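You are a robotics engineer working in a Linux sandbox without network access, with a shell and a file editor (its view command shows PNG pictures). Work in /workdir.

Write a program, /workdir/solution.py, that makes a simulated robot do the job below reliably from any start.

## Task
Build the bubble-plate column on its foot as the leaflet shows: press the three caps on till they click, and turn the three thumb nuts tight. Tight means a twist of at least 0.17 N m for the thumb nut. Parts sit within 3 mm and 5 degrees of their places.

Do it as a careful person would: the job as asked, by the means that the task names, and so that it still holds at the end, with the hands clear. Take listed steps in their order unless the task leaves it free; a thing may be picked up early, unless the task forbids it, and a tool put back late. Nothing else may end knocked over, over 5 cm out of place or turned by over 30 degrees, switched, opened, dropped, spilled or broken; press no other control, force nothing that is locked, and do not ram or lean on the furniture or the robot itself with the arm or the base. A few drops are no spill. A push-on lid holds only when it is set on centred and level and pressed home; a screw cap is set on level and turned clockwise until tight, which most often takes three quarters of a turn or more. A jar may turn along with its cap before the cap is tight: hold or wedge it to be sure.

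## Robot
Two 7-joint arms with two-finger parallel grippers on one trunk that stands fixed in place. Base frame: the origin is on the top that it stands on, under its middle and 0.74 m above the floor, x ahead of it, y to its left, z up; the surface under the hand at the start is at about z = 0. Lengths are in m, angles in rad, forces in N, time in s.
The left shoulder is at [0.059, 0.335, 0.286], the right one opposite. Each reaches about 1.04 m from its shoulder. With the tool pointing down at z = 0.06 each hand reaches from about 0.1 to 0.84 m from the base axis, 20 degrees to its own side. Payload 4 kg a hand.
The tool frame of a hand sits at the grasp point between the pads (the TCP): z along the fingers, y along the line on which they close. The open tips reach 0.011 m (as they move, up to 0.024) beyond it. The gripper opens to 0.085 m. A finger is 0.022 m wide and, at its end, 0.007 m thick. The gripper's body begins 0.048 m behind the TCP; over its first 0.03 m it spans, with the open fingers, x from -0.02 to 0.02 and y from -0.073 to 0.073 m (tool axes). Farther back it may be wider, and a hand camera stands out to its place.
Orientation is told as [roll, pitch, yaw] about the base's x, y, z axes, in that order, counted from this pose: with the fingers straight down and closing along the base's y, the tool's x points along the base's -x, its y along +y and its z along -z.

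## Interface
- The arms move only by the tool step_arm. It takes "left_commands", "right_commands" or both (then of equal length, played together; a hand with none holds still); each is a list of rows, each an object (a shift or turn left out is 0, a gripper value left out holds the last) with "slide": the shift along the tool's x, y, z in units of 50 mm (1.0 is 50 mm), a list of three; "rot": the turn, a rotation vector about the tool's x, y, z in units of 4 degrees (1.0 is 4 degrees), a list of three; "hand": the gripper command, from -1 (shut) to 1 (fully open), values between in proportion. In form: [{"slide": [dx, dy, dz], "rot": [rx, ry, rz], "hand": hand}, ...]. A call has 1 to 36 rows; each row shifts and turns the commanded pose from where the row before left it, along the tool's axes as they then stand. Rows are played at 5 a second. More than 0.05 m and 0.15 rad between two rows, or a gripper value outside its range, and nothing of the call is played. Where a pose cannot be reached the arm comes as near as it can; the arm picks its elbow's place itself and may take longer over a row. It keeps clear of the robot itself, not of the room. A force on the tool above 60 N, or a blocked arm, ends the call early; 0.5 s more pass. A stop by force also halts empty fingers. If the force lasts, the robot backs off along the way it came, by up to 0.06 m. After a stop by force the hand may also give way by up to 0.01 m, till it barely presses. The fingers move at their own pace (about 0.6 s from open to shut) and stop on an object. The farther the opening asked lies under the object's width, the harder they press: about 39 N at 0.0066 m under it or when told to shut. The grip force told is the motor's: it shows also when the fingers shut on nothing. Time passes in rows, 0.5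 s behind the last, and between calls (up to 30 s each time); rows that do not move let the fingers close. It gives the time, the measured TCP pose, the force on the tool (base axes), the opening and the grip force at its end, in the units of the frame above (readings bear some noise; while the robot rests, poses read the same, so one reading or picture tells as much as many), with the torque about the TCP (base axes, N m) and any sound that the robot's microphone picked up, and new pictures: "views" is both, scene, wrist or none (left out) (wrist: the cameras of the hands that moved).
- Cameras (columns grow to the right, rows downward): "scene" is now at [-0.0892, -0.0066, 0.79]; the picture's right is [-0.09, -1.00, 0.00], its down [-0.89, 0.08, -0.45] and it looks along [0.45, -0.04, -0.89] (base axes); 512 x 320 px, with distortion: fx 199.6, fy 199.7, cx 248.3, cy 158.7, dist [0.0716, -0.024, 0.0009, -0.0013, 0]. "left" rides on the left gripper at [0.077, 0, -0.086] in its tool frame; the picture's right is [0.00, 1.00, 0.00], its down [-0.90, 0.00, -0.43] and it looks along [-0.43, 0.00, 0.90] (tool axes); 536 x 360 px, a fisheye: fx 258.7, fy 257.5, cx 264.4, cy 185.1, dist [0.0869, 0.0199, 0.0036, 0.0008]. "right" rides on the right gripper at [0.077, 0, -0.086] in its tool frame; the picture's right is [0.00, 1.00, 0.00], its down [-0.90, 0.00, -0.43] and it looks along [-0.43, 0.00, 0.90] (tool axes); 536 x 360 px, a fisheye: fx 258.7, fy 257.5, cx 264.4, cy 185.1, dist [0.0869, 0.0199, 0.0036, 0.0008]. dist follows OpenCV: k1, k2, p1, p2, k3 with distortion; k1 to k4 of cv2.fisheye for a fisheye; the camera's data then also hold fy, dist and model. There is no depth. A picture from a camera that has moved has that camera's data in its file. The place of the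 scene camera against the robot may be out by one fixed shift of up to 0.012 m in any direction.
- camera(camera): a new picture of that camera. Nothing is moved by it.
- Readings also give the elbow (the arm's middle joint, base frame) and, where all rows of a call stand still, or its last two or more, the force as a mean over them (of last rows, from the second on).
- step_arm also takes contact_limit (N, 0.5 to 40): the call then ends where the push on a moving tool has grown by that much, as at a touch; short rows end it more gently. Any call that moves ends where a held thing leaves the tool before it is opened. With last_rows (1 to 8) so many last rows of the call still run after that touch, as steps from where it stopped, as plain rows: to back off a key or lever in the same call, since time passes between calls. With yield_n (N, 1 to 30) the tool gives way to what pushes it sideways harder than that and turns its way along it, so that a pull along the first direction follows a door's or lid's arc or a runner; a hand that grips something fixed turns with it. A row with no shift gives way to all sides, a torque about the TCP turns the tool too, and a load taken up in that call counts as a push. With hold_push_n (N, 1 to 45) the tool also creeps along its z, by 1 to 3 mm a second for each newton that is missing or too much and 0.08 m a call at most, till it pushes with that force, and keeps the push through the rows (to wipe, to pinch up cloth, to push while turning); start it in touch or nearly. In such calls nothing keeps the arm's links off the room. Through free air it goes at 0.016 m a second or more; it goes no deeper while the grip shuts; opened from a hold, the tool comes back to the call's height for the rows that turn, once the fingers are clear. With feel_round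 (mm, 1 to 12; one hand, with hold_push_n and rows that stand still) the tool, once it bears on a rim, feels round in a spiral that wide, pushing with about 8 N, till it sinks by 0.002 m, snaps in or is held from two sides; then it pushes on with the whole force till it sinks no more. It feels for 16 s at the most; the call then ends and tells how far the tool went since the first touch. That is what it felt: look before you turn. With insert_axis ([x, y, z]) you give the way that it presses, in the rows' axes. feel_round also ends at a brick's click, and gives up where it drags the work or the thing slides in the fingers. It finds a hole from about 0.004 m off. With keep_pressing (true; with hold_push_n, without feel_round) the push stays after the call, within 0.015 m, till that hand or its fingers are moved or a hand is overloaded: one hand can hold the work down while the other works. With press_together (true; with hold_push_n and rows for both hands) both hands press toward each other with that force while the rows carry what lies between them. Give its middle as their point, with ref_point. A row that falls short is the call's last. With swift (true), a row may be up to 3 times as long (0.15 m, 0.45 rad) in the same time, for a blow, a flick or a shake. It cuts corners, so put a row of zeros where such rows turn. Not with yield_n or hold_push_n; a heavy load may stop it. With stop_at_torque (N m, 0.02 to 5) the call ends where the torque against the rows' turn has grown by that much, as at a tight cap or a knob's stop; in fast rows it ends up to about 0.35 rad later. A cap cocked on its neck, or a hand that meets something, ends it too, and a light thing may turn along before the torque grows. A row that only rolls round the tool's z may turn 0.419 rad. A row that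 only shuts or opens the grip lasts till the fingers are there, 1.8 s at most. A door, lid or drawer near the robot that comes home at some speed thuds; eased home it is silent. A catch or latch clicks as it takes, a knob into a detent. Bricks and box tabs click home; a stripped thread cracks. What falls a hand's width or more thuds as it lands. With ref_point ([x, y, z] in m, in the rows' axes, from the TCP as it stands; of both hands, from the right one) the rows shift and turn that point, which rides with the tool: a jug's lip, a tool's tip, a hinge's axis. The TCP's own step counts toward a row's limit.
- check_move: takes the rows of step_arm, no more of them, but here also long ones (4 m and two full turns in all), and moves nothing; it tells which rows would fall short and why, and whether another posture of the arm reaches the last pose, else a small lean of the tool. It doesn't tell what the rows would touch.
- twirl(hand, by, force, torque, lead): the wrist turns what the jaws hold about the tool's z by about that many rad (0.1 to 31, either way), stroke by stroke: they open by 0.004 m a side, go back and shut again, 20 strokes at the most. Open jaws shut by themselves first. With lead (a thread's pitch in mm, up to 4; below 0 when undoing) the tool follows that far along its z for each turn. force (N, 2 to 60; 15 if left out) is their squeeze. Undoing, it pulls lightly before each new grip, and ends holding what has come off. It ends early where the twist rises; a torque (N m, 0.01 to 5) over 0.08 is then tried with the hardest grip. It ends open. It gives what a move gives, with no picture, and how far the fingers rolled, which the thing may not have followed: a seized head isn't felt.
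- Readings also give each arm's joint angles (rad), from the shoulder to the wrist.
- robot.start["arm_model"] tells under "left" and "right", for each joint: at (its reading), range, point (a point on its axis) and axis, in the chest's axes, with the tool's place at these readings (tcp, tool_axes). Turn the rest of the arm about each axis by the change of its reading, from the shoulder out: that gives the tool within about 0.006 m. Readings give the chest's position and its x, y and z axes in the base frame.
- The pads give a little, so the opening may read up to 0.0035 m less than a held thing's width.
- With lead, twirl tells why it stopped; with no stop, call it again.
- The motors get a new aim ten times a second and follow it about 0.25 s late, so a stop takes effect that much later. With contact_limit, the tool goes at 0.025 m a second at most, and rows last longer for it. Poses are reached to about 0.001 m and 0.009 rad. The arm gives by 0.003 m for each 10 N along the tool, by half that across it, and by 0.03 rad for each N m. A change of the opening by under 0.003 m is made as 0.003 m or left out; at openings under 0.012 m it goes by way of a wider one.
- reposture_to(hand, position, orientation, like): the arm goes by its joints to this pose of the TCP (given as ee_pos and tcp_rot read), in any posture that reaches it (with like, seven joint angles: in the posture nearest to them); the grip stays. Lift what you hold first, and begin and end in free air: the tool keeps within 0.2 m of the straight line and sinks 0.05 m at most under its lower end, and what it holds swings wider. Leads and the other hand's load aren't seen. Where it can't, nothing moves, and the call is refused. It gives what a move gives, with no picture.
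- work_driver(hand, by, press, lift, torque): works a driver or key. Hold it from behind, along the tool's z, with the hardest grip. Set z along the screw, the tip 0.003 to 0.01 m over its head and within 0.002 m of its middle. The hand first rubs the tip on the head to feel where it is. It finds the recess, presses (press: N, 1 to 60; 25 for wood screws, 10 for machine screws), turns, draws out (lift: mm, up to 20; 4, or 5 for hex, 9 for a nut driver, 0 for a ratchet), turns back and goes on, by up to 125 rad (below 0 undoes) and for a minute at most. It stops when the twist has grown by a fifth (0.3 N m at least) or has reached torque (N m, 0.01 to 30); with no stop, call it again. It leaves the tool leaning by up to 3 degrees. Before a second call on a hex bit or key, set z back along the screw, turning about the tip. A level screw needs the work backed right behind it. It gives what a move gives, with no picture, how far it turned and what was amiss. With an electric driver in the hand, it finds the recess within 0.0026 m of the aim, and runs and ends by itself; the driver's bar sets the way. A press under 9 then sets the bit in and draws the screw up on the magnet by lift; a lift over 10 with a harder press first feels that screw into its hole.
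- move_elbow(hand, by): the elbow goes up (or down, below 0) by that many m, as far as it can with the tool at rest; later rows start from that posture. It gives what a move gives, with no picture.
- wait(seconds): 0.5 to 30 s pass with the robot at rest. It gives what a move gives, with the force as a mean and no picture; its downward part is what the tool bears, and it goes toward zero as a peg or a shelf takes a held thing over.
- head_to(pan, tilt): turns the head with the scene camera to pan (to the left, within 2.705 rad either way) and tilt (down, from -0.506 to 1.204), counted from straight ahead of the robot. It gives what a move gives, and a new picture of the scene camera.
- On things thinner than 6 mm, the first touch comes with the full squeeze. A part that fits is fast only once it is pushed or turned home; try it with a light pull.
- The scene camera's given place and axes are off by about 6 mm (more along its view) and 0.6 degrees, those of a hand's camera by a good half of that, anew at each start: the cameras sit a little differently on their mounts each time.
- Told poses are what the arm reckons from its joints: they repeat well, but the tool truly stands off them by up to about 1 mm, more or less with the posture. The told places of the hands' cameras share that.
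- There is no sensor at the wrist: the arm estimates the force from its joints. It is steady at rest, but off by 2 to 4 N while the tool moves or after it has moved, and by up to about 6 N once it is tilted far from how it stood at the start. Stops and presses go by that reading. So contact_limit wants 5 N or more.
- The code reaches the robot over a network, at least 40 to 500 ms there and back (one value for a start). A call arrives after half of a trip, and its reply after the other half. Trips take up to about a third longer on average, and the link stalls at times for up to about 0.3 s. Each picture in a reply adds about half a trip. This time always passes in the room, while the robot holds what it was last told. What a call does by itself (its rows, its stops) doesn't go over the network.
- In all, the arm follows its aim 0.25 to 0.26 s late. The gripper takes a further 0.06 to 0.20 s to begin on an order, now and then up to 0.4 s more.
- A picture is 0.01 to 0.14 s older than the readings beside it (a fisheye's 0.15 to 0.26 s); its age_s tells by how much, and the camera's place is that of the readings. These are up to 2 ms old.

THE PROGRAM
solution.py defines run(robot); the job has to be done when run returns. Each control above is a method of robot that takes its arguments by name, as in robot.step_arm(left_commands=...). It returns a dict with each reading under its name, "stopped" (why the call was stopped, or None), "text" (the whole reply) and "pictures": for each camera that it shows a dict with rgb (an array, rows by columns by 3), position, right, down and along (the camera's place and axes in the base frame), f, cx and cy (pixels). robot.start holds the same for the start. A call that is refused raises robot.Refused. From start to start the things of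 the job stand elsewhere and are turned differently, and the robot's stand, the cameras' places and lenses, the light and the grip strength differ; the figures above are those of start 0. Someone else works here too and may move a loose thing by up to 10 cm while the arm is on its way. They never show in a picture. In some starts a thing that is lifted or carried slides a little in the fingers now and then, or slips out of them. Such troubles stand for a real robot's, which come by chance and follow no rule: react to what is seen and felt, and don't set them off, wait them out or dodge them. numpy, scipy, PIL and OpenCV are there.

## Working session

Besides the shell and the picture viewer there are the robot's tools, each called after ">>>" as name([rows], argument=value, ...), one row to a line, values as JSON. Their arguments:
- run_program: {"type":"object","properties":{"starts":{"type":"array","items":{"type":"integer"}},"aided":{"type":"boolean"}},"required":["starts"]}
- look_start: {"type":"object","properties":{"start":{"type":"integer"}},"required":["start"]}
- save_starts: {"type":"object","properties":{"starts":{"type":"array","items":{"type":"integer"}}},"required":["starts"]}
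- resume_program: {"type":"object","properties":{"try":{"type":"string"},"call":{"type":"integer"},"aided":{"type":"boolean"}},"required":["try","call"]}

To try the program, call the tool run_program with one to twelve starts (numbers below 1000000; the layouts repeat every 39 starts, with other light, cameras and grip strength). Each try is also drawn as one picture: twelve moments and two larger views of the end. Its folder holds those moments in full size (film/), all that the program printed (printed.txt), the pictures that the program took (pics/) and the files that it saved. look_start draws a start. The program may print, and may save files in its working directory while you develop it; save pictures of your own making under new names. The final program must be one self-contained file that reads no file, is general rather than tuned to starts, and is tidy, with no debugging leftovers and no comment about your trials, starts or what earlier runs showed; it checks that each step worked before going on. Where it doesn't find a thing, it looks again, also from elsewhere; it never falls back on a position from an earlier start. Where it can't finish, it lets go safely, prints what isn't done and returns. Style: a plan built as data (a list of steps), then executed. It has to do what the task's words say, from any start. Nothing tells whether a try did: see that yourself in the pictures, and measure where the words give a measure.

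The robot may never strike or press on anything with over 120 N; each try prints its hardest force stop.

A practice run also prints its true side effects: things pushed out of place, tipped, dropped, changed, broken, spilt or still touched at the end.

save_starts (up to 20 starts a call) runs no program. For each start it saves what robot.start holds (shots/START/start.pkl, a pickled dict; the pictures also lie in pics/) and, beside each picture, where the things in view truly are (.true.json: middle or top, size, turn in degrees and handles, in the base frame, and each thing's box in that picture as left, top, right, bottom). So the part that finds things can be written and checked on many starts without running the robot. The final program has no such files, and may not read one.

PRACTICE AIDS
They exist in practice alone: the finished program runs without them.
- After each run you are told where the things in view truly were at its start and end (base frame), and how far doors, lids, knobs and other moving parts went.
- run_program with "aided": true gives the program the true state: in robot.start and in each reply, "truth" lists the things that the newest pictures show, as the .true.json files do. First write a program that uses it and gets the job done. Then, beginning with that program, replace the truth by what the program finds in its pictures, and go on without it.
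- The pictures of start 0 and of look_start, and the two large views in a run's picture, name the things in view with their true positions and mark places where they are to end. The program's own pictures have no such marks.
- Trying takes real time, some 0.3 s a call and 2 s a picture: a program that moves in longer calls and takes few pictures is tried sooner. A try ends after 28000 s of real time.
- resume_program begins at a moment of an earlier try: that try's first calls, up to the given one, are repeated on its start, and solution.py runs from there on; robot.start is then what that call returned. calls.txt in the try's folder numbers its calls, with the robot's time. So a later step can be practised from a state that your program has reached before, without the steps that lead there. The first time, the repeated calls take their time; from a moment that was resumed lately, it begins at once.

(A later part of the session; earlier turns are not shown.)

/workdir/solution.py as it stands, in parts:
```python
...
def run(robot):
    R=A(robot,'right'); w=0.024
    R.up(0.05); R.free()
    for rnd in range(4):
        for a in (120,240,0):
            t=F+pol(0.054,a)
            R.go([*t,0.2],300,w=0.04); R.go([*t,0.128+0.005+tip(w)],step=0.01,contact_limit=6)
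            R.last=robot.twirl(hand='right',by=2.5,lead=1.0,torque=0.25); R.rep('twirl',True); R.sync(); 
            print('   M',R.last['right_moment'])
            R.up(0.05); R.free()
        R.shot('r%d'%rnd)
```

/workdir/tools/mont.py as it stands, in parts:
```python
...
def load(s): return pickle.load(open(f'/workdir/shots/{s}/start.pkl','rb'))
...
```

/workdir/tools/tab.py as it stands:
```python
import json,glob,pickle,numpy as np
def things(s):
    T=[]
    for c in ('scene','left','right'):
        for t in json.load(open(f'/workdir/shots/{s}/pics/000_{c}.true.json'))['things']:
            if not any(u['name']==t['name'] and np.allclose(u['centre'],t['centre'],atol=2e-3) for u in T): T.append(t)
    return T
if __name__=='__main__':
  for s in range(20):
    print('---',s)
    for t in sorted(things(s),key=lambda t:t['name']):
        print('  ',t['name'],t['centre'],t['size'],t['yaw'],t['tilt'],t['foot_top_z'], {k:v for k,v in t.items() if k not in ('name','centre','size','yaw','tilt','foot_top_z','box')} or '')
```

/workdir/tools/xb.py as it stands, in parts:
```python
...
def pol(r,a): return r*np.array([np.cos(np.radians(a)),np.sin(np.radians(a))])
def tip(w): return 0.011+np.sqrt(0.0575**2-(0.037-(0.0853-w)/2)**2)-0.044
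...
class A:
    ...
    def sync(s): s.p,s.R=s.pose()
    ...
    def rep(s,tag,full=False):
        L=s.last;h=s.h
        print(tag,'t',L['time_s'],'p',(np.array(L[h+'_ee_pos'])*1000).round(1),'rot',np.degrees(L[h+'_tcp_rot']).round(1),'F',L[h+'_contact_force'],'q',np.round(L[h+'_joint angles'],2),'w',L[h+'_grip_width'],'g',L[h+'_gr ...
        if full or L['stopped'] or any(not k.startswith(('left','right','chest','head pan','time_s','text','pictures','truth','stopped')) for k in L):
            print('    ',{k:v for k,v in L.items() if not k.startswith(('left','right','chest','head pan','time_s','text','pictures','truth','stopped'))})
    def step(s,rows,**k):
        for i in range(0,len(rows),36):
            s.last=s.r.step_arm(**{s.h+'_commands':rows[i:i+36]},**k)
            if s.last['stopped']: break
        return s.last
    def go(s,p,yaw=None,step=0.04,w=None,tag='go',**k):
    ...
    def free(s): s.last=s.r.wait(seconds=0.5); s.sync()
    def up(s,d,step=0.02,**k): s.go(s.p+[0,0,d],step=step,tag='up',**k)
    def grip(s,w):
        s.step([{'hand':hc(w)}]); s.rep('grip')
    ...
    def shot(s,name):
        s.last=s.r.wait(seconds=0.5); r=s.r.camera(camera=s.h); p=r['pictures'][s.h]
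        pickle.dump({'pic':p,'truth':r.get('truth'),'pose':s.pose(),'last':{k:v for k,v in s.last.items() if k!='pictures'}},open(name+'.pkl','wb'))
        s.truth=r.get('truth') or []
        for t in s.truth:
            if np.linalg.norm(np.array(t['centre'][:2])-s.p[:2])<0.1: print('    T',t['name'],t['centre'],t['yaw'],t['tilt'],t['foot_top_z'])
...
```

```bash
cd /workdir; cut -c1-350 runs/021_start25/printed.txt | grep -v "T bubble\|T overflow\|{}\|T sight\|T red\|^up\|^go\|   M" | head -72; tail -2 runs/021_start25/calls.txt
```

```text
twirl t 918.4 p [313.2  46.8 156.7] rot [  0.    0.  156.7] F [-0.7, -1.6, 0.1] q [ 1.17  0.51  0.29  1.72 -0.18  0.94 -1.22] w 0.0359 g 0.0 stop None
     {'fingers rolled': 2.496, 'strokes': 2}
twirl t 938.4 p [313.2 -46.8 156.9] rot [  0.    0.  156.9] F [0.4, -0.3, 1.0] q [ 0.97  0.36  0.18  1.96 -0.08  0.83 -1.15] w 0.0359 g 0.1 stop None
     {'fingers rolled': 2.496, 'strokes': 2}
twirl t 958.1 p [394.6  -0.3 157.5] rot [ -0.1  -0.1 156.6] F [0.3, -0.8, 1.7] q [ 0.9   0.53  0.19  1.66 -0.12  0.96 -1.08] w 0.0355 g 0.1 stop None
     {'fingers rolled': 2.496, 'strokes': 2}
    T brass flange [0.34, 0.0, 0.142] 30.0 0 [0.124, 0.16]
    T thumb nut [0.313, 0.047, 0.136] -7.0 0 [0.128, 0.144]
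    T thumb nut [0.313, -0.047, 0.137] -9.0 0 [0.129, 0.145]
    T thumb nut [0.394, 0.0, 0.136] -119.0 0 [0.128, 0.144]
twirl t 978.7 p [313.5  46.7 155. ] rot [ -0.2   0.2 157. ] F [-0.1, 0.6, 0.6] q [ 1.08  0.5   0.14  1.72 -0.08  0.92 -1.3 ] w 0.0355 g 0.1 stop None
     {'fingers rolled': 2.496, 'strokes': 2}
twirl t 998.8 p [313.4 -46.8 155.7] rot [  0.1  -0.2 156.8] F [-1.2, -0.3, -0.4] q [ 0.91  0.36  0.1   1.96 -0.05  0.83 -1.19] w 0.0355 g 0.0 stop None
     {'fingers rolled': 2.496, 'strokes': 2}
twirl t 1018.6 p [394.5  -0.2 156.7] rot [ -0.1  -0.2 156.8] F [-2.1, 0.0, -0.2] q [ 0.88  0.53  0.15  1.66 -0.1   0.96 -1.09] w 0.0355 g 0.1 stop None
     {'fingers rolled': 2.496, 'strokes': 2}
    T brass flange [0.34, 0.0, 0.142] 30.0 0 [0.124, 0.16]
    T thumb nut [0.313, 0.047, 0.136] -148.0 0 [0.128, 0.144]
    T thumb nut [0.313, -0.047, 0.136] -152.0 0 [0.128, 0.144]
    T thumb nut [0.394, 0.0, 0.136] 98.0 0 [0.128, 0.144]
twirl t 1039.3 p [313.4  46.7 158. ] rot [  0.1  -0.3 156.5] F [-0.8, -1.3, 1.0] q [ 1.06  0.5   0.12  1.71 -0.08  0.94 -1.31] w 0.0355 g 0.1 stop None
     {'fingers rolled': 2.496, 'strokes': 2}
twirl t 1059.3 p [312.8 -46.7 155.1] rot [  0.1   0.  157. ] F [-0.3, 0.0, 0.6] q [ 0.91  0.36  0.09  1.96 -0.04  0.82 -1.19] w 0.0355 g 0.0 stop None
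     {'fingers rolled': 2.496, 'strokes': 2}
twirl t 1079.2 p [394.1  -0.2 155.5] rot [ -0.1  -0.1 156.8] F [0.0, -1.2, 0.3] q [ 0.87  0.53  0.14  1.66 -0.09  0.95 -1.1 ] w 0.0355 g 0.1 stop None
     {'fingers rolled': 2.496, 'strokes': 2}
    T brass flange [0.34, 0.0, 0.142] 30.0 0 [0.124, 0.16]
    T thumb nut [0.313, 0.047, 0.136] 68.0 0 [0.128, 0.144]
    T thumb nut [0.313, -0.047, 0.136] 65.0 0 [0.128, 0.144]
    T thumb nut [0.394, 0.0, 0.136] -45.0 0 [0.128, 0.144]
twirl t 1107.3 p [313.4  46.9 156.3] rot [   0.2   -0.2 -138.8] F [-0.1, -1.7, -0.7] q [ 0.89  0.51 -0.13  1.7   0.08  0.93 -0.33] w 0.0369 g 0.1 stop the twist at the wrist rose to the torque asked for
     {'fingers rolled': 1.92, 'strokes': 3}
twirl t 1135.9 p [313.2 -46.8 154.2] rot [ -0.3   0.1 153.6] F [0.2, -0.7, 0.7] q [ 0.96  0.36  0.16  1.97 -0.08  0.81 -1.22] w 0.0355 g 0.1 stop the twist at the wrist rose to the torque asked for
     {'fingers rolled': 2.339, 'strokes': 3}
twirl t 1163.3 p [394.3  -0.1 157.5] rot [  -0.3   -0.2 -114.5] F [-1.7, -0.2, -0.3] q [ 0.68  0.54 -0.15  1.65  0.09  0.96  0.29] w 0.0369 g 0.0 stop the twist at the wrist rose to the torque asked for
     {'fingers rolled': 1.553, 'strokes': 3}
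    T brass flange [0.34, 0.0, 0.141] 30.0 0 [0.123, 0.159]
    T thumb nut [0.313, 0.047, 0.135] -78.0 0 [0.127, 0.143]
    T thumb nut [0.313, -0.047, 0.135] -113.0 0 [0.127, 0.143]
    T thumb nut [0.394, 0.0, 0.135] -145.0 0 [0.127, 0.143]
419 1166.6 s wait
420 1166.6 s camera
```

```bash
cd /workdir; cat > /tmp/body.py <<'E'
F=np.array([0.340,0])
def nuts(R):
    r=R.r.camera(camera='right'); print('   nuts',[(t['centre'],t['yaw']) for t in r['truth'] if t['name']=='thumb nut'])
def run(robot):
    R=A(robot,'right'); w=0.024
    for rnd in range(2):
        for a in (120,240,0):
            t=F+pol(0.054,a)
            R.go([*t,0.2],300,w=0.04); R.go([*t,0.128+0.005+tip(w)],step=0.01,contact_limit=6)
            R.last=robot.twirl(hand='right',by=2.5,lead=1.0,torque=0.25); R.rep('twirl',True); R.sync(); 
            R.up(0.05); R.free()
        R.shot('r%d'%rnd)
    t=F+pol(0.054,120)
    R.go([*t,0.2],300,w=0.04); R.go([*t,0.128+0.005+tip(w)],step=0.01,contact_limit=6)
    for i in range(3):
        R.step([{'rot':[0,0,0.5]}]); print('free',np.degrees(R.last['right_tcp_rot'][2]).round(1),R.last['right_moment'])
    R.grip(0)
    for i in range(14):
        R.step([{'rot':[0,0,0.5]},{},{}]); print('turn',np.degrees(R.last['right_tcp_rot'][2]).round(1),R.last['right_moment'],R.last['right_contact_force'],R.last.get('heard')); nuts(R)
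E
cat tools/xb.py /tmp/body.py > solution.py
```

```text
(no output)
```

>>> resume_program(try="runs/021_start25", call=419, aided=true)

```text
start 25: the program ran to its end; ended at 1303 s after 68 calls; force stops 0; side effects: column nut0 is still touched; picture: runs/022_start25/film.png
truly, at the start (base frame, m): bubble plate middle [0.359, 0.15, 0.027], turned -73.0 degrees; overflow pipe middle [0.244, 0.279, 0.024], turned 130.0 degrees; sight glass middle [0.169, -0.031, 0.035], turned -169.0 degrees; red gasket middle [0.226, -0.218, 0.005], turned -104.0 degrees; brass flange middle [0.384, -0.187, 0.018], turned 74.0 degrees; bubble cap middle [0.27, 0.334, 0.011], turned -28.0 degrees; bubble cap middle [0.175, 0.098, 0.011], turned -64.0 degrees; bubble cap middle [0.49, 0.0, 0.011], turned -110.0 degrees; thumb nut middle [0.241, -0.428, 0.008], turned -14.0 degrees; thumb nut middle [0.372, -0.3, 0.008], turned -169.0 degrees; thumb nut middle [0.401, -0.402, 0.008], turned -123.0 degrees; leaflet middle [0.663, 0.0, 0.133], turned -90.0 degrees; plate rest middle [0.359, 0.15, 0.009], turned -88.0 degrees; peg block middle [0.38, 0.32, 0.015], turned -90.0 degrees
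truly, at the end (base frame, m): bubble plate middle [0.34, 0.0, 0.057], turned -90.0 degrees; overflow pipe middle [0.34, 0.001, 0.057], turned -176.0 degrees; sight glass middle [0.34, 0.0, 0.085], turned -169.0 degrees; brass flange middle [0.34, 0.0, 0.141], turned 30.0 degrees; bubble cap middle [0.35, 0.018, 0.062], turned -62.0 degrees; bubble cap middle [0.35, -0.017, 0.062], turned -41.0 degrees; bubble cap middle [0.32, 0.0, 0.062], turned -158.0 degrees; thumb nut middle [0.313, 0.047, 0.135], turned -79.0 degrees; thumb nut middle [0.313, -0.047, 0.135], turned -128.0 degrees; thumb nut middle [0.394, 0.0, 0.135], turned -161.0 degrees; plate rest middle [0.359, 0.15, 0.009], turned -88.0 degrees; peg block middle [0.38, 0.32, 0.015], turned -90.0 degrees; leaflet middle [0.663, 0.0, 0.133], turned -90.0 degrees
28.0 0 [0.127, 0.143]
    T thumb nut [0.394, 0.0, 0.135] -161.0 0 [0.127, 0.143]
go t 1279.4 p [312.8  46.6 199.7] rot [  0.    0.  -59.9] F [1.0, -0.5, -0.4] q [ 0.69  0.48 -0.43  1.64  0.22  1.07  0.92] w 0.0395 g 0.2 stop None
go t 1281.7 p [313.1  46.3 157.3] rot [ -0.1   0.1 -59.9] F [-0.7, -1.0, 0.2] q [ 0.7   0.54 -0.41  1.7   0.25  0.96  0.89] w 0.0395 g 0.0 stop None
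     {}
free -62.0 [0.05, -0.14, -0.13]
free -63.8 [-0.04, -0.2, -0.08]
free -65.9 [-0.06, -0.16, -0.13]
grip t 1285.1 p [313.3  46.2 157.2] rot [ -0.1   0.1 -65.9] F [-0.9, 0.7, -0.2] q [ 0.72  0.54 -0.38  1.7   0.24  0.95  0.8 ] w 0.0243 g 41.9 stop None
turn -67.7 [-0.13, -0.05, 0.06] [-0.9, -0.1, 1.2] None
   nuts [([0.313, 0.047, 0.135], -78.0)]
turn -69.9 [0.15, 0.01, 0.02] [-0.5, -1.6, 1.0] None
   nuts [([0.313, 0.047, 0.135], -78.0)]
turn -72.0 [0.26, -0.24, -0.02] [-0.5, -0.9, -0.5] None
   nuts [([0.313, 0.047, 0.135], -78.0), ([0.313, -0.047, 0.135], -128.0)]
turn -73.8 [0.11, -0.25, 0.04] [-1.5, -1.2, 1.3] None
   nuts [([0.313, 0.047, 0.135], -78.0), ([0.313, -0.047, 0.135], -128.0)]
turn -75.8 [0.17, -0.38, 0.01] [-1.5, 0.3, 0.1] None
   nuts [([0.313, 0.047, 0.135], -78.0), ([0.313, -0.047, 0.135], -128.0)]
turn -77.8 [0.19, -0.38, 0.16] [-0.8, 0.4, 0.1] None
   nuts [([0.313, 0.047, 0.135], -78.0), ([0.313, -0.047, 0.135], -128.0)]
turn -79.4 [0.18, -0.18, 0.2] [-0.6, -0.3, 0.1] None
   nuts [([0.313, 0.047, 0.135], -78.0), ([0.313, -0.047, 0.135], -128.0)]
turn -81.3 [0.27, -0.34, 0.4] [-0.1, -1.6, -1.0] None
   nuts [([0.313, 0.047, 0.135], -78.0), ([0.313, -0.047, 0.135], -128.0)]
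turn -83.3 [0.16, -0.17, 0.3] [0.0, -1.0, -0.8] None
   nuts [([0.313, 0.047, 0.135], -78.0), ([0.313, -0.047, 0.135], -128.0)]
turn -85.5 [0.4, -0.11, 0.22] [-0.4, -2.5, -0.5] None
   nuts [([0.313, 0.047, 0.135], -78.0), ([0.313, -0.047, 0.135], -128.0)]
turn -87.3 [0.26, -0.07, 0.09] [-0.5, -1.1, -0.2] None
   nuts [([0.313, 0.047, 0.135], -79.0), ([0.313, -0.047, 0.135], -128.0), ([0.394, 0.0, 0.135], -161.0)]
turn -89.2 [0.29, -0.32, 0.14] [-0.6, -1.7, -0.5] None
   nuts [([0.313, 0.047, 0.135], -79.0), ([0.313, -0.047, 0.135], -128.0), ([0.394, 0.0, 0.135], -161.0)]
turn -91.5 [0.17, -0.38, 0.17] [-1.0, -1.8, -1.4] None
   nuts [([0.313, 0.047, 0.135], -79.0), ([0.313, -0.047, 0.135], -128.0), ([0.394, 0.0, 0.135], -161.0)]
turn -93.3 [0.0, -0.32, 0.23] [-0.8, -0.3, -0.3] None
   nuts [([0.313, 0.047, 0.135], -79.0), ([0.313, -0.047, 0.135], -128.0), ([0.394, 0.0, 0.135], -161.0)]
```

```bash
cd /workdir; cut -c1-250 runs/022_start25/printed.txt | grep -v "T bubble\|T overflow\|{}\|T sight\|T red\|^up\|^go\|   M" | head -32; tail -2 runs/022_start25/calls.txt
```

```text
twirl t 1182.9 p [313.   46.8 156. ] rot [  0.2  -0.2 -60.9] F [0.0, -1.5, 0.2] q [ 0.71  0.54 -0.4   1.7   0.26  0.95  0.87] w 0.0359 g 0.1 stop the twist at the wrist rose to the torque asked for
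     {'fingers rolled': 0.017, 'strokes': 2}
twirl t 1200.3 p [312.8 -46.3 157.3] rot [  0.3  -0.1 -66.6] F [0.1, -1.5, 0.7] q [ 0.54  0.39 -0.4   1.95  0.21  0.84  0.93] w 0.0369 g 0.0 stop the twist at the wrist rose to the torque asked for
     {'fingers rolled': 0.035, 'strokes': 2}
twirl t 1217.2 p [393.8   1.  156.5] rot [ -0.2   0.2 -71.9] F [-1.1, -1.8, 0.0] q [ 0.55  0.56 -0.35  1.64  0.22  0.97  0.92] w 0.0355 g 0.0 stop the twist at the wrist rose to the torque asked for
     {'fingers rolled': 0.017, 'strokes': 2}
    T brass flange [0.34, 0.0, 0.141] 30.0 0 [0.123, 0.159]
    T thumb nut [0.313, 0.047, 0.135] -77.0 0 [0.127, 0.143]
    T thumb nut [0.313, -0.047, 0.135] -127.0 0 [0.127, 0.143]
    T thumb nut [0.394, 0.0, 0.135] -160.0 0 [0.127, 0.143]
twirl t 1238.5 p [313.3  46.6 156.7] rot [   0.    -0.1 -113. ] F [-0.3, -0.9, -1.0] q [ 0.85  0.52 -0.19  1.7   0.12  0.94  0.09] w 0.0369 g 0.1 stop the twist at the wrist rose to the torque asked for
     {'fingers rolled': 0.785, 'strokes': 2}
twirl t 1257.4 p [312.9 -46.9 156.5] rot [  0.1   0.2 -67.9] F [-1.7, -1.7, -1.0] q [ 0.55  0.39 -0.38  1.95  0.19  0.83  0.93] w 0.0369 g 0.0 stop the twist at the wrist rose to the torque asked for
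     {'fingers rolled': 0.035, 'strokes': 2}
twirl t 1274.9 p [393.6   1.2 156.7] rot [ -0.1  -0.1 -70.3] F [-0.2, -1.0, -1.1] q [ 0.56  0.56 -0.34  1.64  0.22  0.98  0.94] w 0.0369 g 0.1 stop the twist at the wrist rose to the torque asked for
     {'fingers rolled': 0.035, 'strokes': 2}
    T brass flange [0.34, 0.0, 0.141] 30.0 0 [0.123, 0.159]
    T thumb nut [0.313, 0.047, 0.135] -78.0 0 [0.127, 0.143]
    T thumb nut [0.313, -0.047, 0.135] -128.0 0 [0.127, 0.143]
    T thumb nut [0.394, 0.0, 0.135] -161.0 0 [0.127, 0.143]
free -62.0 [0.05, -0.14, -0.13]
free -63.8 [-0.04, -0.2, -0.08]
free -65.9 [-0.06, -0.16, -0.13]
grip t 1285.1 p [313.3  46.2 157.2] rot [ -0.1   0.1 -65.9] F [-0.9, 0.7, -0.2] q [ 0.72  0.54 -0.38  1.7   0.24  0.95  0.8 ] w 0.0243 g 41.9 stop None
turn -67.7 [-0.13, -0.05, 0.06] [-0.9, -0.1, 1.2] None
   nuts [([0.313, 0.047, 0.135], -78.0)]
turn -69.9 [0.15, 0.01, 0.02] [-0.5, -1.6, 1.0] None
   nuts [([0.313, 0.047, 0.135], -78.0)]
turn -72.0 [0.26, -0.24, -0.02] [-0.5, -0.9, -0.5] None
   nuts [([0.313, 0.047, 0.135], -78.0), ([0.313, -0.047, 0.135], -128.0)]
turn -73.8 [0.11, -0.25, 0.04] [-1.5, -1.2, 1.3] None
   nuts [([0.313, 0.047, 0.135], -78.0), ([0.313, -0.047, 0.135], -128.0)]
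486 1302.5 s step_arm
487 1302.5 s camera
```

```bash
cd /workdir; mkdir -p src; python - <<'E'
import sys; sys.path.insert(0,'tools')
from tab import *
import pickle
lo=[]
for s in range(39):
    T=things(s); d=pickle.load(open(f'shots/{s}/start.pkl','rb'))
    g=lambda n:[t for t in T if t['name']==n]
    P=np.array([t['centre'][:2] for t in T if t['name'] not in('leaflet',)])
    lf=g('leaflet'); 
    print(s,len(T),'z0',min(t['foot_top_z'][0] for t in T),'leaf',[(t['centre'][:2],t['yaw'],t['size']) for t in lf],'x',P[:,0].min(),P[:,0].max(),'y',P[:,1].min(),P[:,1].max(),'L',np.round(d['left_ee_pos'],2),round(d['left_joint angles'][6],1),'R',np.round(d['right_ee_pos'],2),round(d['right_joint angles'][6],1),[(t['name'][-5:],t['tilt']) for t in T if t['tilt']], set(t['name'] for t in T)-{'bubble plate','overflow pipe','sight glass','red gasket','brass flange','bubble cap','thumb nut','leaflet','plate rest','peg block'} or '')
E
```

```text
0 14 z0 -0.007 leaf [([0.655, 0.088], -92.0, [0.42, 0.193, 0.265])] x 0.159 0.483 y -0.359 0.42 L [0.42 0.19 0.3 ] 2.6 R [ 0.45 -0.11  0.31] 2.4 [('plate', 15)] 
1 12 z0 0.0 leaf [([0.463, -0.286], -179.0, [0.42, 0.193, 0.265])] x 0.093 0.835 y -0.168 0.207 L [0.42 0.19 0.37] 2.7 R [ 0.37 -0.09  0.39] 2.5 [] 
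2 14 z0 0.0 leaf [([0.643, 0.003], -89.0, [0.42, 0.193, 0.265])] x 0.101 0.455 y -0.34 0.372 L [0.54 0.05 0.32] 2.5 R [ 0.45 -0.31  0.31] 2.5 [] 
3 14 z0 -0.001 leaf [([0.651, 0.011], -89.0, [0.42, 0.193, 0.265])] x 0.124 0.491 y -0.243 0.42 L [0.43 0.33 0.31] 2.6 R [ 0.37 -0.08  0.35] 2.4 [('plate', 11)] 
4 13 z0 -0.001 leaf [([0.573, 0.021], -93.0, [0.42, 0.193, 0.265])] x 0.111 0.424 y -0.239 0.525 L [0.35 0.14 0.38] 2.5 R [ 0.44 -0.14  0.3 ] 2.5 [('plate', 4)] 
5 14 z0 -0.004 leaf [([0.595, 0.12], -89.0, [0.42, 0.193, 0.265])] x 0.125 0.484 y -0.214 0.42 L [0.32 0.19 0.38] 2.7 R [ 0.44 -0.13  0.34] 2.5 [('plate', 13)] 
6 14 z0 0.0 leaf [([0.637, 0.239], -92.0, [0.42, 0.193, 0.265])] x 0.089 0.414 y -0.265 0.575 L [0.47 0.44 0.32] -2.5 R [0.38 0.02 0.31] 2.3 [] 
7 13 z0 -0.005 leaf [([0.66, 0.024], -89.0, [0.42, 0.193, 0.265])] x 0.147 0.509 y -0.359 0.453 L [0.35 0.15 0.41] 2.5 R [ 0.44 -0.13  0.35] 2.5 [('plate', 11)] 
8 14 z0 -0.004 leaf [([0.631, -0.024], -97.0, [0.42, 0.193, 0.265])] x 0.15 0.479 y -0.377 0.401 L [0.36 0.1  0.36] 2.4 R [ 0.34 -0.15  0.4 ] 2.6 [('plate', 13)] 
9 14 z0 -0.001 leaf [([0.651, 0.072], -93.0, [0.42, 0.193, 0.265])] x 0.174 0.477 y -0.272 0.42 L [0.41 0.21 0.35] 2.3 R [ 0.35 -0.15  0.41] 2.5 [('plate', 4)] 
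10 13 z0 -0.001 leaf [([0.623, 0.148], -80.0, [0.42, 0.193, 0.265])] x 0.185 0.458 y -0.347 0.518 L [0.31 0.21 0.4 ] 2.7 R [ 0.45 -0.11  0.32] 2.4 [('plate', 10)] 
11 14 z0 -0.005 leaf [([0.66, 0.169], -90.0, [0.42, 0.193, 0.265])] x 0.175 0.456 y -0.325 0.42 L [0.42 0.18 0.37] 2.6 R [ 0.43 -0.17  0.38] 2.6 [('plate', 14), (' pipe', 94)] 
12 14 z0 -0.001 leaf [([0.637, 0.122], -94.0, [0.42, 0.193, 0.265])] x 0.103 0.457 y -0.321 0.432 L [0.33 0.18 0.4 ] 2.6 R [ 0.41 -0.21  0.35] 2.6 [('plate', 4)] 
13 14 z0 0.0 leaf [([0.66, 0.105], -91.0, [0.42, 0.193, 0.265])] x 0.157 0.474 y -0.29 0.47 L [0.52 0.36 0.31] 2.4 R [ 0.45 -0.11  0.32] 2.4 [] 
14 14 z0 0.0 leaf [([0.639, -0.007], -92.0, [0.42, 0.193, 0.265])] x 0.136 0.468 y -0.311 0.412 L [0.36 0.1  0.35] 2.4 R [ 0.33 -0.18  0.39] 2.6 [('plate', 16)] 
15 14 z0 0.0 leaf [([0.657, -0.005], -88.0, [0.42, 0.193, 0.265])] x 0.188 0.498 y -0.379 0.32 L [0.54 0.08 0.32] 2.5 R [ 0.32 -0.2   0.41] 2.7 [] 
16 13 z0 0.0 leaf [([0.636, 0.192], -98.0, [0.42, 0.193, 0.265])] x 0.104 0.545 y -0.29 0.453 L [0.34 0.17 0.4 ] 2.6 R [ 0.45 -0.1   0.32] 2.5 [] 
17 14 z0 0.0 leaf [([0.655, 0.07], -91.0, [0.42, 0.193, 0.265])] x 0.089 0.501 y -0.258 0.42 L [0.43 0.16 0.35] 2.6 R [ 0.41 -0.2   0.38] 2.6 [] 
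18 14 z0 -0.006 leaf [([0.636, -0.007], -91.0, [0.42, 0.193, 0.265])] x 0.153 0.529 y -0.338 0.414 L [0.37 0.09 0.35] 2.4 R [ 0.47 -0.28  0.31] 2.5 [('plate', 14)] 
19 14 z0 0.0 leaf [([0.652, -0.007], -92.0, [0.42, 0.193, 0.265])] x 0.116 0.554 y -0.317 0.32 L [0.36 0.1  0.36] 2.4 R [ 0.42 -0.18  0.33] 2.4 [] 
20 14 z0 0.0 leaf [([0.657, 0.071], -89.0, [0.42, 0.193, 0.265])] x 0.15 0.517 y -0.361 0.42 L [0.43 0.17 0.37] 2.6 R [ 0.34 -0.15  0.39] 2.6 [] 
21 13 z0 -0.004 leaf [([0.526, 0.002], -92.0, [0.42, 0.193, 0.265])] x 0.106 0.432 y -0.439 0.243 L [ 0.46 -0.01  0.39] 2.5 R [ 0.38 -0.48  0.39] -2.7 [('plate', 13)] 
22 14 z0 0.0 leaf [([0.606, 0.106], -90.0, [0.42, 0.193, 0.265])] x 0.05 0.45 y -0.252 0.42 L [0.44 0.14 0.33] 2.5 R [ 0.46 -0.28  0.33] 2.5 [('plate', 9)] 
23 14 z0 -0.006 leaf [([0.616, 0.188], -91.0, [0.42, 0.193, 0.265])] x 0.146 0.482 y -0.282 0.42 L [0.41 0.2  0.34] 2.7 R [ 0.47 -0.27  0.32] 2.5 [('plate', 15)] 
24 14 z0 0.0 leaf [([0.597, -0.005], -92.0, [0.42, 0.193, 0.265])] x 0.09 0.456 y -0.339 0.42 L [0.43 0.16 0.33] 2.5 R [ 0.38 -0.27  0.35] 2.3 [] 
25 14 z0 0.0 leaf [([0.663, 0.0], -90.0, [0.42, 0.193, 0.265])] x 0.169 0.49 y -0.428 0.334 L [0.54 0.03 0.31] 2.5 R [ 0.49 -0.41  0.32] -2.5 [] 
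26 13 z0 -0.001 leaf [([0.648, -0.007], -91.0, [0.42, 0.193, 0.265])] x 0.097 0.46 y -0.404 0.334 L [0.46 0.02 0.39] 2.5 R [ 0.37 -0.28  0.32] 2.3 [('plate', 13)] 
27 14 z0 -0.005 leaf [([0.649, -0.072], -86.0, [0.42, 0.193, 0.265])] x 0.178 0.501 y -0.418 0.341 L [0.54 0.07 0.32] 2.5 R [ 0.38 -0.26  0.36] 2.3 [('plate', 13)] 
28 14 z0 0.0 leaf [([0.655, 0.056], -88.0, [0.42, 0.193, 0.265])] x 0.074 0.515 y -0.266 0.42 L [0.39 0.25 0.3 ] 2.4 R [ 0.37 -0.09  0.37] 2.4 [] 
29 14 z0 0.0 leaf [([0.622, 0.062], -101.0, [0.42, 0.193, 0.265])] x 0.099 0.511 y -0.254 0.426 L [0.44 0.32 0.37] 2.9 R [ 0.37 -0.05  0.41] 2.4 [] 
30 13 z0 0.0 leaf [([0.606, 0.072], -90.0, [0.42, 0.193, 0.265])] x 0.1 0.426 y -0.326 0.23 L [0.37 0.07 0.38] 2.5 R [ 0.46 -0.29  0.33] 2.5 [] 
31 14 z0 -0.006 leaf [([0.657, -0.058], -88.0, [0.42, 0.193, 0.265])] x 0.219 0.494 y -0.431 0.27 L [0.54 0.04 0.32] 2.5 R [ 0.5  -0.48  0.32] -2.4 [('plate', 14)] 
32 14 z0 -0.005 leaf [([0.652, -0.019], -92.0, [0.42, 0.193, 0.265])] x 0.165 0.56 y -0.428 0.32 L [0.34 0.16 0.38] 2.6 R [ 0.36 -0.12  0.37] 2.5 [('plate', 14)] 
33 14 z0 0.0 leaf [([0.597, 0.117], -91.0, [0.42, 0.193, 0.265])] x 0.112 0.448 y -0.379 0.437 L [0.42 0.18 0.35] 2.6 R [ 0.43 -0.16  0.37] 2.6 [] 
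34 14 z0 0.0 leaf [([0.656, 0.016], -88.0, [0.42, 0.193, 0.265])] x 0.093 0.562 y -0.363 0.303 L [0.54 0.03 0.32] 2.5 R [ 0.37 -0.27  0.39] 2.4 [] 
35 14 z0 0.0 leaf [([0.504, 0.207], -91.0, [0.42, 0.193, 0.265])] x 0.048 0.389 y -0.179 0.488 L [0.37 0.27 0.36] 3.0 R [0.38 0.   0.34] 2.4 [] 
36 14 z0 -0.007 leaf [([0.589, -0.038], -91.0, [0.42, 0.193, 0.265])] x 0.056 0.514 y -0.401 0.356 L [0.54 0.04 0.3 ] 2.5 R [ 0.5  -0.37  0.31] -2.6 [('plate', 16)] 
37 14 z0 -0.001 leaf [([0.646, 0.096], -88.0, [0.42, 0.193, 0.265])] x 0.101 0.585 y -0.287 0.42 L [0.44 0.14 0.33] 2.5 R [ 0.4  -0.22  0.36] 2.5 [('plate', 11)] 
38 13 z0 -0.002 leaf [([0.599, 0.113], -89.0, [0.42, 0.193, 0.265])] x 0.156 0.414 y -0.23 0.513 L [0.36 0.1  0.38] 2.4 R [ 0.42 -0.18  0.34] 2.6 [('plate', 4)] 
```

```bash
cd /workdir; cat > src/a_head.py <<'E'
"""Builds the bubble-plate column on its foot: plate, pipe, three caps, glass, gasket, flange and three thumb nuts.

Lengths are in metres, angles in radians, poses are 4 x 4 matrices in the base frame.
"""
import itertools
from dataclasses import dataclass, field
from functools import lru_cache

import cv2
import numpy as np
from scipy import ndimage
from scipy.spatial.transform import Rotation

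MM = 0.001
DEG = np.pi / 180
TURN = 2 * np.pi
UP = np.array([0.0, 0.0, 1.0])


class Trouble(Exception):
    """A step did not work."""


# ---------------------------------------------------------------- geometry

def pose(position=(0, 0, 0), rotation=None):
    T = np.eye(4)
    T[:3, 3] = position
    if rotation is not None:
        T[:3, :3] = rotation
    return T


def rot(vector):
    return cv2.Rodrigues(np.asarray(vector, float))[0]


def rotvec(R):
    return Rotation.from_matrix(R[:3, :3]).as_rotvec()


def spin(angle):
    return pose(rotation=rot([0, 0, angle]))


def inverse(T):
    return pose(-T[:3, :3].T @ T[:3, 3], T[:3, :3].T)


def apply(T, points):
    return points @ T[:3, :3].T + T[:3, 3]


def shifted(T, shift):
    return pose(T[:3, 3] + shift, T[:3, :3])


def unit(vector):
    return vector / (np.linalg.norm(vector, axis=-1, keepdims=True) + 1e-12)


def polar(radius, angle, z=0.0):
    return np.array([radius * np.cos(angle), radius * np.sin(angle), z])


def wrap(angle, period=TURN):
    return (angle + period / 2) % period - period / 2


def lean_to(axis):
    """The rotation vector that takes the vertical to this axis by the shortest way."""
    hinge = np.cross(UP, axis)
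    if np.linalg.norm(hinge) < 1e-9:
        return np.array([0.0 if axis[2] > 0 else np.pi, 0.0, 0.0])
    return unit(hinge) * np.arctan2(np.linalg.norm(hinge), axis[2])


def tilt_of(T):
    return float(np.arccos(np.clip(T[2, 2], -1, 1)))


def yaw_of(T):
    """The turn of a pose about its own axis, once that axis is stood upright."""
    R = rot(-lean_to(T[:3, 2])) @ T[:3, :3]
    return float(np.arctan2(R[1, 0], R[0, 0]))


def apart(a, b):
    """The distance between two poses or points, seen from above."""
    a, b = (p[:2, 3] if np.ndim(p) == 2 else np.asarray(p)[:2] for p in (a, b))
    return float(np.linalg.norm(a - b))

E
cat > src/b_hand.py <<'E'

# ---------------------------------------------------------------- the hand

DOWN = pose(rotation=np.diag([-1.0, 1.0, -1.0]))
CAMERA_MOUNT = pose([0.077, 0, -0.086], np.array([[0, 1, 0], [-0.9025, 0, -0.4307], [-0.4307, 0, 0.9025]]).T)
FULL_OPEN = 0.0851
WRIST = 0.3095
UPPER_ARM, FOREARM = 0.4208, 0.3143


def tip_reach(width):
    """How far the finger tips stand beyond the TCP at this opening."""
    return np.sqrt(0.0575 ** 2 - (width / 2 - 0.0057) ** 2) - 0.033


def hand_boxes(width):
    """The hand at this opening as boxes (lowest corner, highest corner) in tool axes."""
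    w, t = width / 2 / MM, tip_reach(width) / MM
    knee = np.interp(w, [0, 10, 42.5], [60, 64, 70]), np.interp(w, [0, 10, 42.5], [-62, -68, -88])
    finger = [(11, w, w + 7, t - 38, t), (9, w, w + 13, t - 38, t - 6), (13.5, w - 1, w + 17, t - 50, t - 33)]
    for share in np.linspace(0, 1, 6):
        y, z = w + 26 + share * (knee[0] - 6 - w - 26), t - 45 + share * (knee[1] + 5 - t + 45)
        finger.append((13.5 + 4.5 * min(1, 2 * share), y - 10, y + 7, z - 7, z + 6))
        y, z = w + 6 + share * (7 - w), t - 43 + share * (-34 - t)
        finger.append((15 + 4.5 * min(1, 2 * share), y - 6, y + 6, z - 6, z + 6))
    boxes = [[(-x, y0, z0), (x, y1, z1)] for x, y0, y1, z0, z1 in finger]
    boxes += [[(-x, -y1, z0), (x, -y0, z1)] for x, y0, y1, z0, z1 in finger]
    boxes += [[(-15, -22, -65), (15, 22, -47)], [(-20, -knee[0], -100), (20, knee[0], -62)],
              [(-38, -38, -200), (38, 38, -98)], [(-57, -16, -118), (-30, 16, -79)],
              [(35, -46, -164), (81, 46, -139)], [(-46, -46, -360), (46, 46, -200)],
              [(35, -14, -125), (98, 14, -81)]]
    return np.array(boxes) * MM


def gaps(points, boxes):
    """The distance from each point to the nearest of the boxes."""
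    beyond = np.maximum(boxes[:, 0] - points[:, None], points[:, None] - boxes[:, 1])
    return np.sqrt((np.maximum(beyond, 0) ** 2).sum(2).min(1))


def behind_boxes(eye, rays, boxes):
    """Which of the rays from the eye meet a box before they end."""
    rays = np.where(np.abs(rays) < 1e-9, 1e-9, rays)
    hit = np.zeros(len(rays), bool)
    for low, high in boxes:
        a, b = (low - eye) / rays, (high - eye) / rays
        enter, leave = np.minimum(a, b).max(1), np.maximum(a, b).min(1)
        hit |= (enter < leave) & (enter > 0) & (enter < 1)
    return hit


def grown(boxes, margin):
    return boxes + np.array([[-margin], [margin]])


class Arm:
    """One arm, which keeps count of the pose that it was last told to take."""

    def __init__(self, robot, name, readings):
        self.robot, self.name, self.readings = robot, name, readings
        self.side = 1 if name == "left" else -1
        self.shoulder = np.array([0.06, 0.33 * self.side, 0.286])
        self.aim = self.pose
        self.camera_fix = np.zeros(9)
        self.heard = []

    def reading(self, key):
        return self.readings[f"{self.name}_{key}"]

    @property
    def pose(self):
        return pose(self.reading("ee_pos"), Rotation.from_euler("xyz", self.reading("tcp_rot")).as_matrix()) @ DOWN

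    @property
    def width(self):
        return self.reading("grip_width")

    def call(self, control, **arguments):
        try:
            reply = getattr(self.robot, control)(**arguments)
        except self.robot.Refused as refusal:
            raise Trouble(f"{control} was refused: {refusal}") from None
        self.readings.update(reply)
        self.readings["stopped"] = reply.get("stopped")
        if reply.get("heard"):
            self.heard.append(str(reply["heard"]))
        trace(self, control, arguments, reply)  #D
        return reply

    def posture(self, T):
        """A tool pose as the wrist's distance and heading from the shoulder, the height, the roll and the lean."""
        out = T[:3, 3] - WRIST * T[:3, 2] - self.shoulder
        heading = np.arctan2(out[1], out[0])
        turned = spin(-heading) @ T @ DOWN
        return np.array([np.hypot(*out[:2]), heading, T[2, 3], yaw_of(turned) % TURN, *lean_to(turned[:3, 2])[:2]])

    def from_posture(self, posture):
        distance, heading, height, roll, *lean = posture
        T = spin(heading) @ pose(rotation=rot([*lean, 0])) @ spin(roll) @ DOWN
        T[:2, 3] = (self.shoulder + polar(distance, heading) + WRIST * T[:3, 2])[:2]
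        T[2, 3] = height
        return T

    def present_posture(self):
        posture = self.posture(self.aim)
        roll = np.pi - self.side * self.reading("joint angles")[6]
        posture[3] = roll + wrap(posture[3] - roll)
        return posture

    def strain(self, T):
        """How near the arm is to the ends of its joints at this pose, with the elbow up: 1 or more is out of reach."""
        out = T[:3, 3] - WRIST * T[:3, 2] - self.shoulder
        span = np.linalg.norm(out)
        if not 0.252 < span < 0.718 or np.hypot(*out[:2]) < 0.12:
            return np.inf
        level = unit(np.cross(UP, out))
        bend = np.arccos((span ** 2 + FOREARM ** 2 - UPPER_ARM ** 2) / (2 * span * FOREARM))
        forearm = rot(level * bend) @ unit(out)
        hinge = unit(np.cross(forearm, T[:3, 2]))
        twist = np.arccos(np.clip(hinge @ level, -1, 1))
        flex = np.arccos(np.clip(forearm @ T[:3, 2], -1, 1))
        roll = np.arccos(np.clip(-hinge @ T[:3, 1], -1, 1))
        heading = abs(np.arctan2(out[1], out[0]))
        return max(abs(span - 0.485) / 0.233, twist / (95 * DEG), abs(flex - 62 * DEG) / (54 * DEG),
                   roll / (160 * DEG), heading / (135 * DEG))

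    def arc(self, goal, start=None, count=40):
        """Poses on a way round the shoulder that never winds the wrist past its stop."""
        a, b = self.present_posture() if start is None else self.posture(start), self.posture(goal)
        return [self.from_posture(a + (b - a) * share) for share in np.linspace(0, 1, count + 1)[1:]]

    def line(self, goal, count=40):
        turn, shift = rotvec(inverse(self.aim) @ goal), goal[:3, 3] - self.aim[:3, 3]
        return [pose(self.aim[:3, 3] + shift * share, self.aim[:3, :3] @ rot(turn * share))
                for share in np.linspace(0, 1, count + 1)[1:]]

    def rows(self, path, stride):
        """Rows that follow the path from the present aim, each at most one stride long."""
        rows, at = [], self.aim
        for T, following in zip(path, path[1:] + [None]):
            if following is not None:
                further = inverse(at) @ following
                if np.linalg.norm(further[:3, 3]) <= stride and np.linalg.norm(rotvec(further)) <= 0.14:
                    continue
            step = inverse(at) @ T
            shift, turn = step[:3, 3], rotvec(step)
            parts = int(max(np.linalg.norm(shift) / stride, np.linalg.norm(turn) / 0.14) * 0.999) + 1
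            rows += [{"slide": (rot(-turn * i / parts) @ shift / parts / 0.05).tolist(),
                      "rot": (turn / parts / (4 * DEG)).tolist()} for i in range(parts)]
            at = T
        return rows

    def play(self, rows, **options):
        """Plays the rows; tells why they were stopped, if they were."""
        for first in range(0, len(rows), 36):
            reply = self.call("step_arm", **{f"{self.name}_commands": rows[first:first + 36]}, **options)
            if reply["stopped"]:
                self.aim = self.pose
                return reply["stopped"]
        return None

    def follow(self, path, stride=0.04, width=None, **options):
        rows = self.rows(path, stride)
        if width is not None:
            rows[0]["hand"] = self.opening(width)
        self.aim = path[-1]
        return self.play(rows, **options)

    def go(self, goal, path=None, stride=0.04, width=None):
        """Moves through free air and comes to rest at the goal."""
        for _ in range(3):
            stopped = self.follow(path or self.line(goal), stride, width)
            self.rest()
            miss = inverse(goal) @ self.pose
            if stopped:
                raise Trouble(f"the {self.name} arm was {stopped}")
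            if np.linalg.norm(miss[:3, 3]) < 2 * MM and np.linalg.norm(rotvec(miss)) < 1 * DEG:
                return
            self.aim = self.pose
            path = self.arc(goal) if np.linalg.norm(rotvec(miss)) > 20 * DEG else None
        if np.linalg.norm(miss[:3, 3]) > 4 * MM or np.linalg.norm(rotvec(miss)) > 2 * DEG:
            raise Trouble(f"the {self.name} arm does not get to its aim")

    def rest(self):
        self.call("wait", seconds=0.5)

    @staticmethod
    def opening(width):
        return float(np.clip(2 * width / FULL_OPEN - 1, -1, 1))

    def grip(self, width):
        self.play([{"hand": self.opening(width)}])

    def picture(self):
        picture = self.robot.camera(camera=self.name)["pictures"][self.name]
        return View(picture, self, self.pose, self.width)

E
cat > src/z_debug.py <<'E'

def trace(arm, control, arguments, reply):  #D
    if control == "wait" and not reply.get("heard"): return  #D
    h = arm.name; T = arm.pose  #D
    extra = {k: v for k, v in reply.items() if not k.startswith(("left", "right", "chest", "head pan", "time_s", "text", "pictures", "truth", "stopped"))}  #D
    opts = {k: (len(v) if k.endswith("commands") else v) for k, v in arguments.items()}  #D
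    print(f"   [{reply['time_s']:.0f}] {control} {opts} p {np.round(T[:3, 3] / MM, 1)} yaw {yaw_of(T @ DOWN) / DEG:.1f} tilt {tilt_of(T @ DOWN) / DEG:.1f} F {arm.reading('contact_force')} w {arm.width} g {arm.reading('grasp_force')} q {np.round(arm.reading('joint angles'), 1)}", (reply["stopped"] or "")[:110], extra or "")  #D
E
cat > /tmp/body.py <<'E'
import pickle
class View:
    def __init__(s,picture,arm,tool,width): s.d=dict(pic=picture,hand=arm.name,tool=tool,width=width)
def run(robot):
    rd=dict(robot.start); arms=[Arm(robot,n,rd) for n in ('left','right')]
    def park(a):
        g=a.from_posture([0.30,a.side*70*DEG,0.36,np.pi,0,0]); a.go(g,a.arc(g),width=FULL_OPEN)
    for a in arms: park(a)
    out=[]; truth=[]
    for a in arms:
        ys=[0.57,0.42,0.27,0.12,-0.03]
        for x,y in [(0.55,y) for y in ys]+[(0.27,y) for y in ys[::-1]]:
            g=pose([x,y*a.side,0.32])@spin(a.side*np.pi/2)@DOWN
            print('strain',round(a.strain(g),2))
            a.go(g,a.arc(g))
            r=robot.camera(camera=a.name); out.append(dict(pic=r['pictures'][a.name],hand=a.name,tool=a.pose,width=a.width))
            for t in r.get('truth',[]):
                if not any(u['name']==t['name'] and np.allclose(u['centre'],t['centre'],atol=3e-3) for u in truth): truth.append(t)
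        park(a)
    sc=robot.camera(camera='scene')['pictures']['scene']
    pickle.dump(dict(views=out,truth=truth,scene=sc),open('survey.pkl','wb'))
E
cat src/a_head.py src/b_hand.py src/z_debug.py /tmp/body.py > solution.py; df -h /workdir | tail -1; du -sh runs
```

```text
/dev/vda        252G  1.8G   80G   3% /
295M	runs
```

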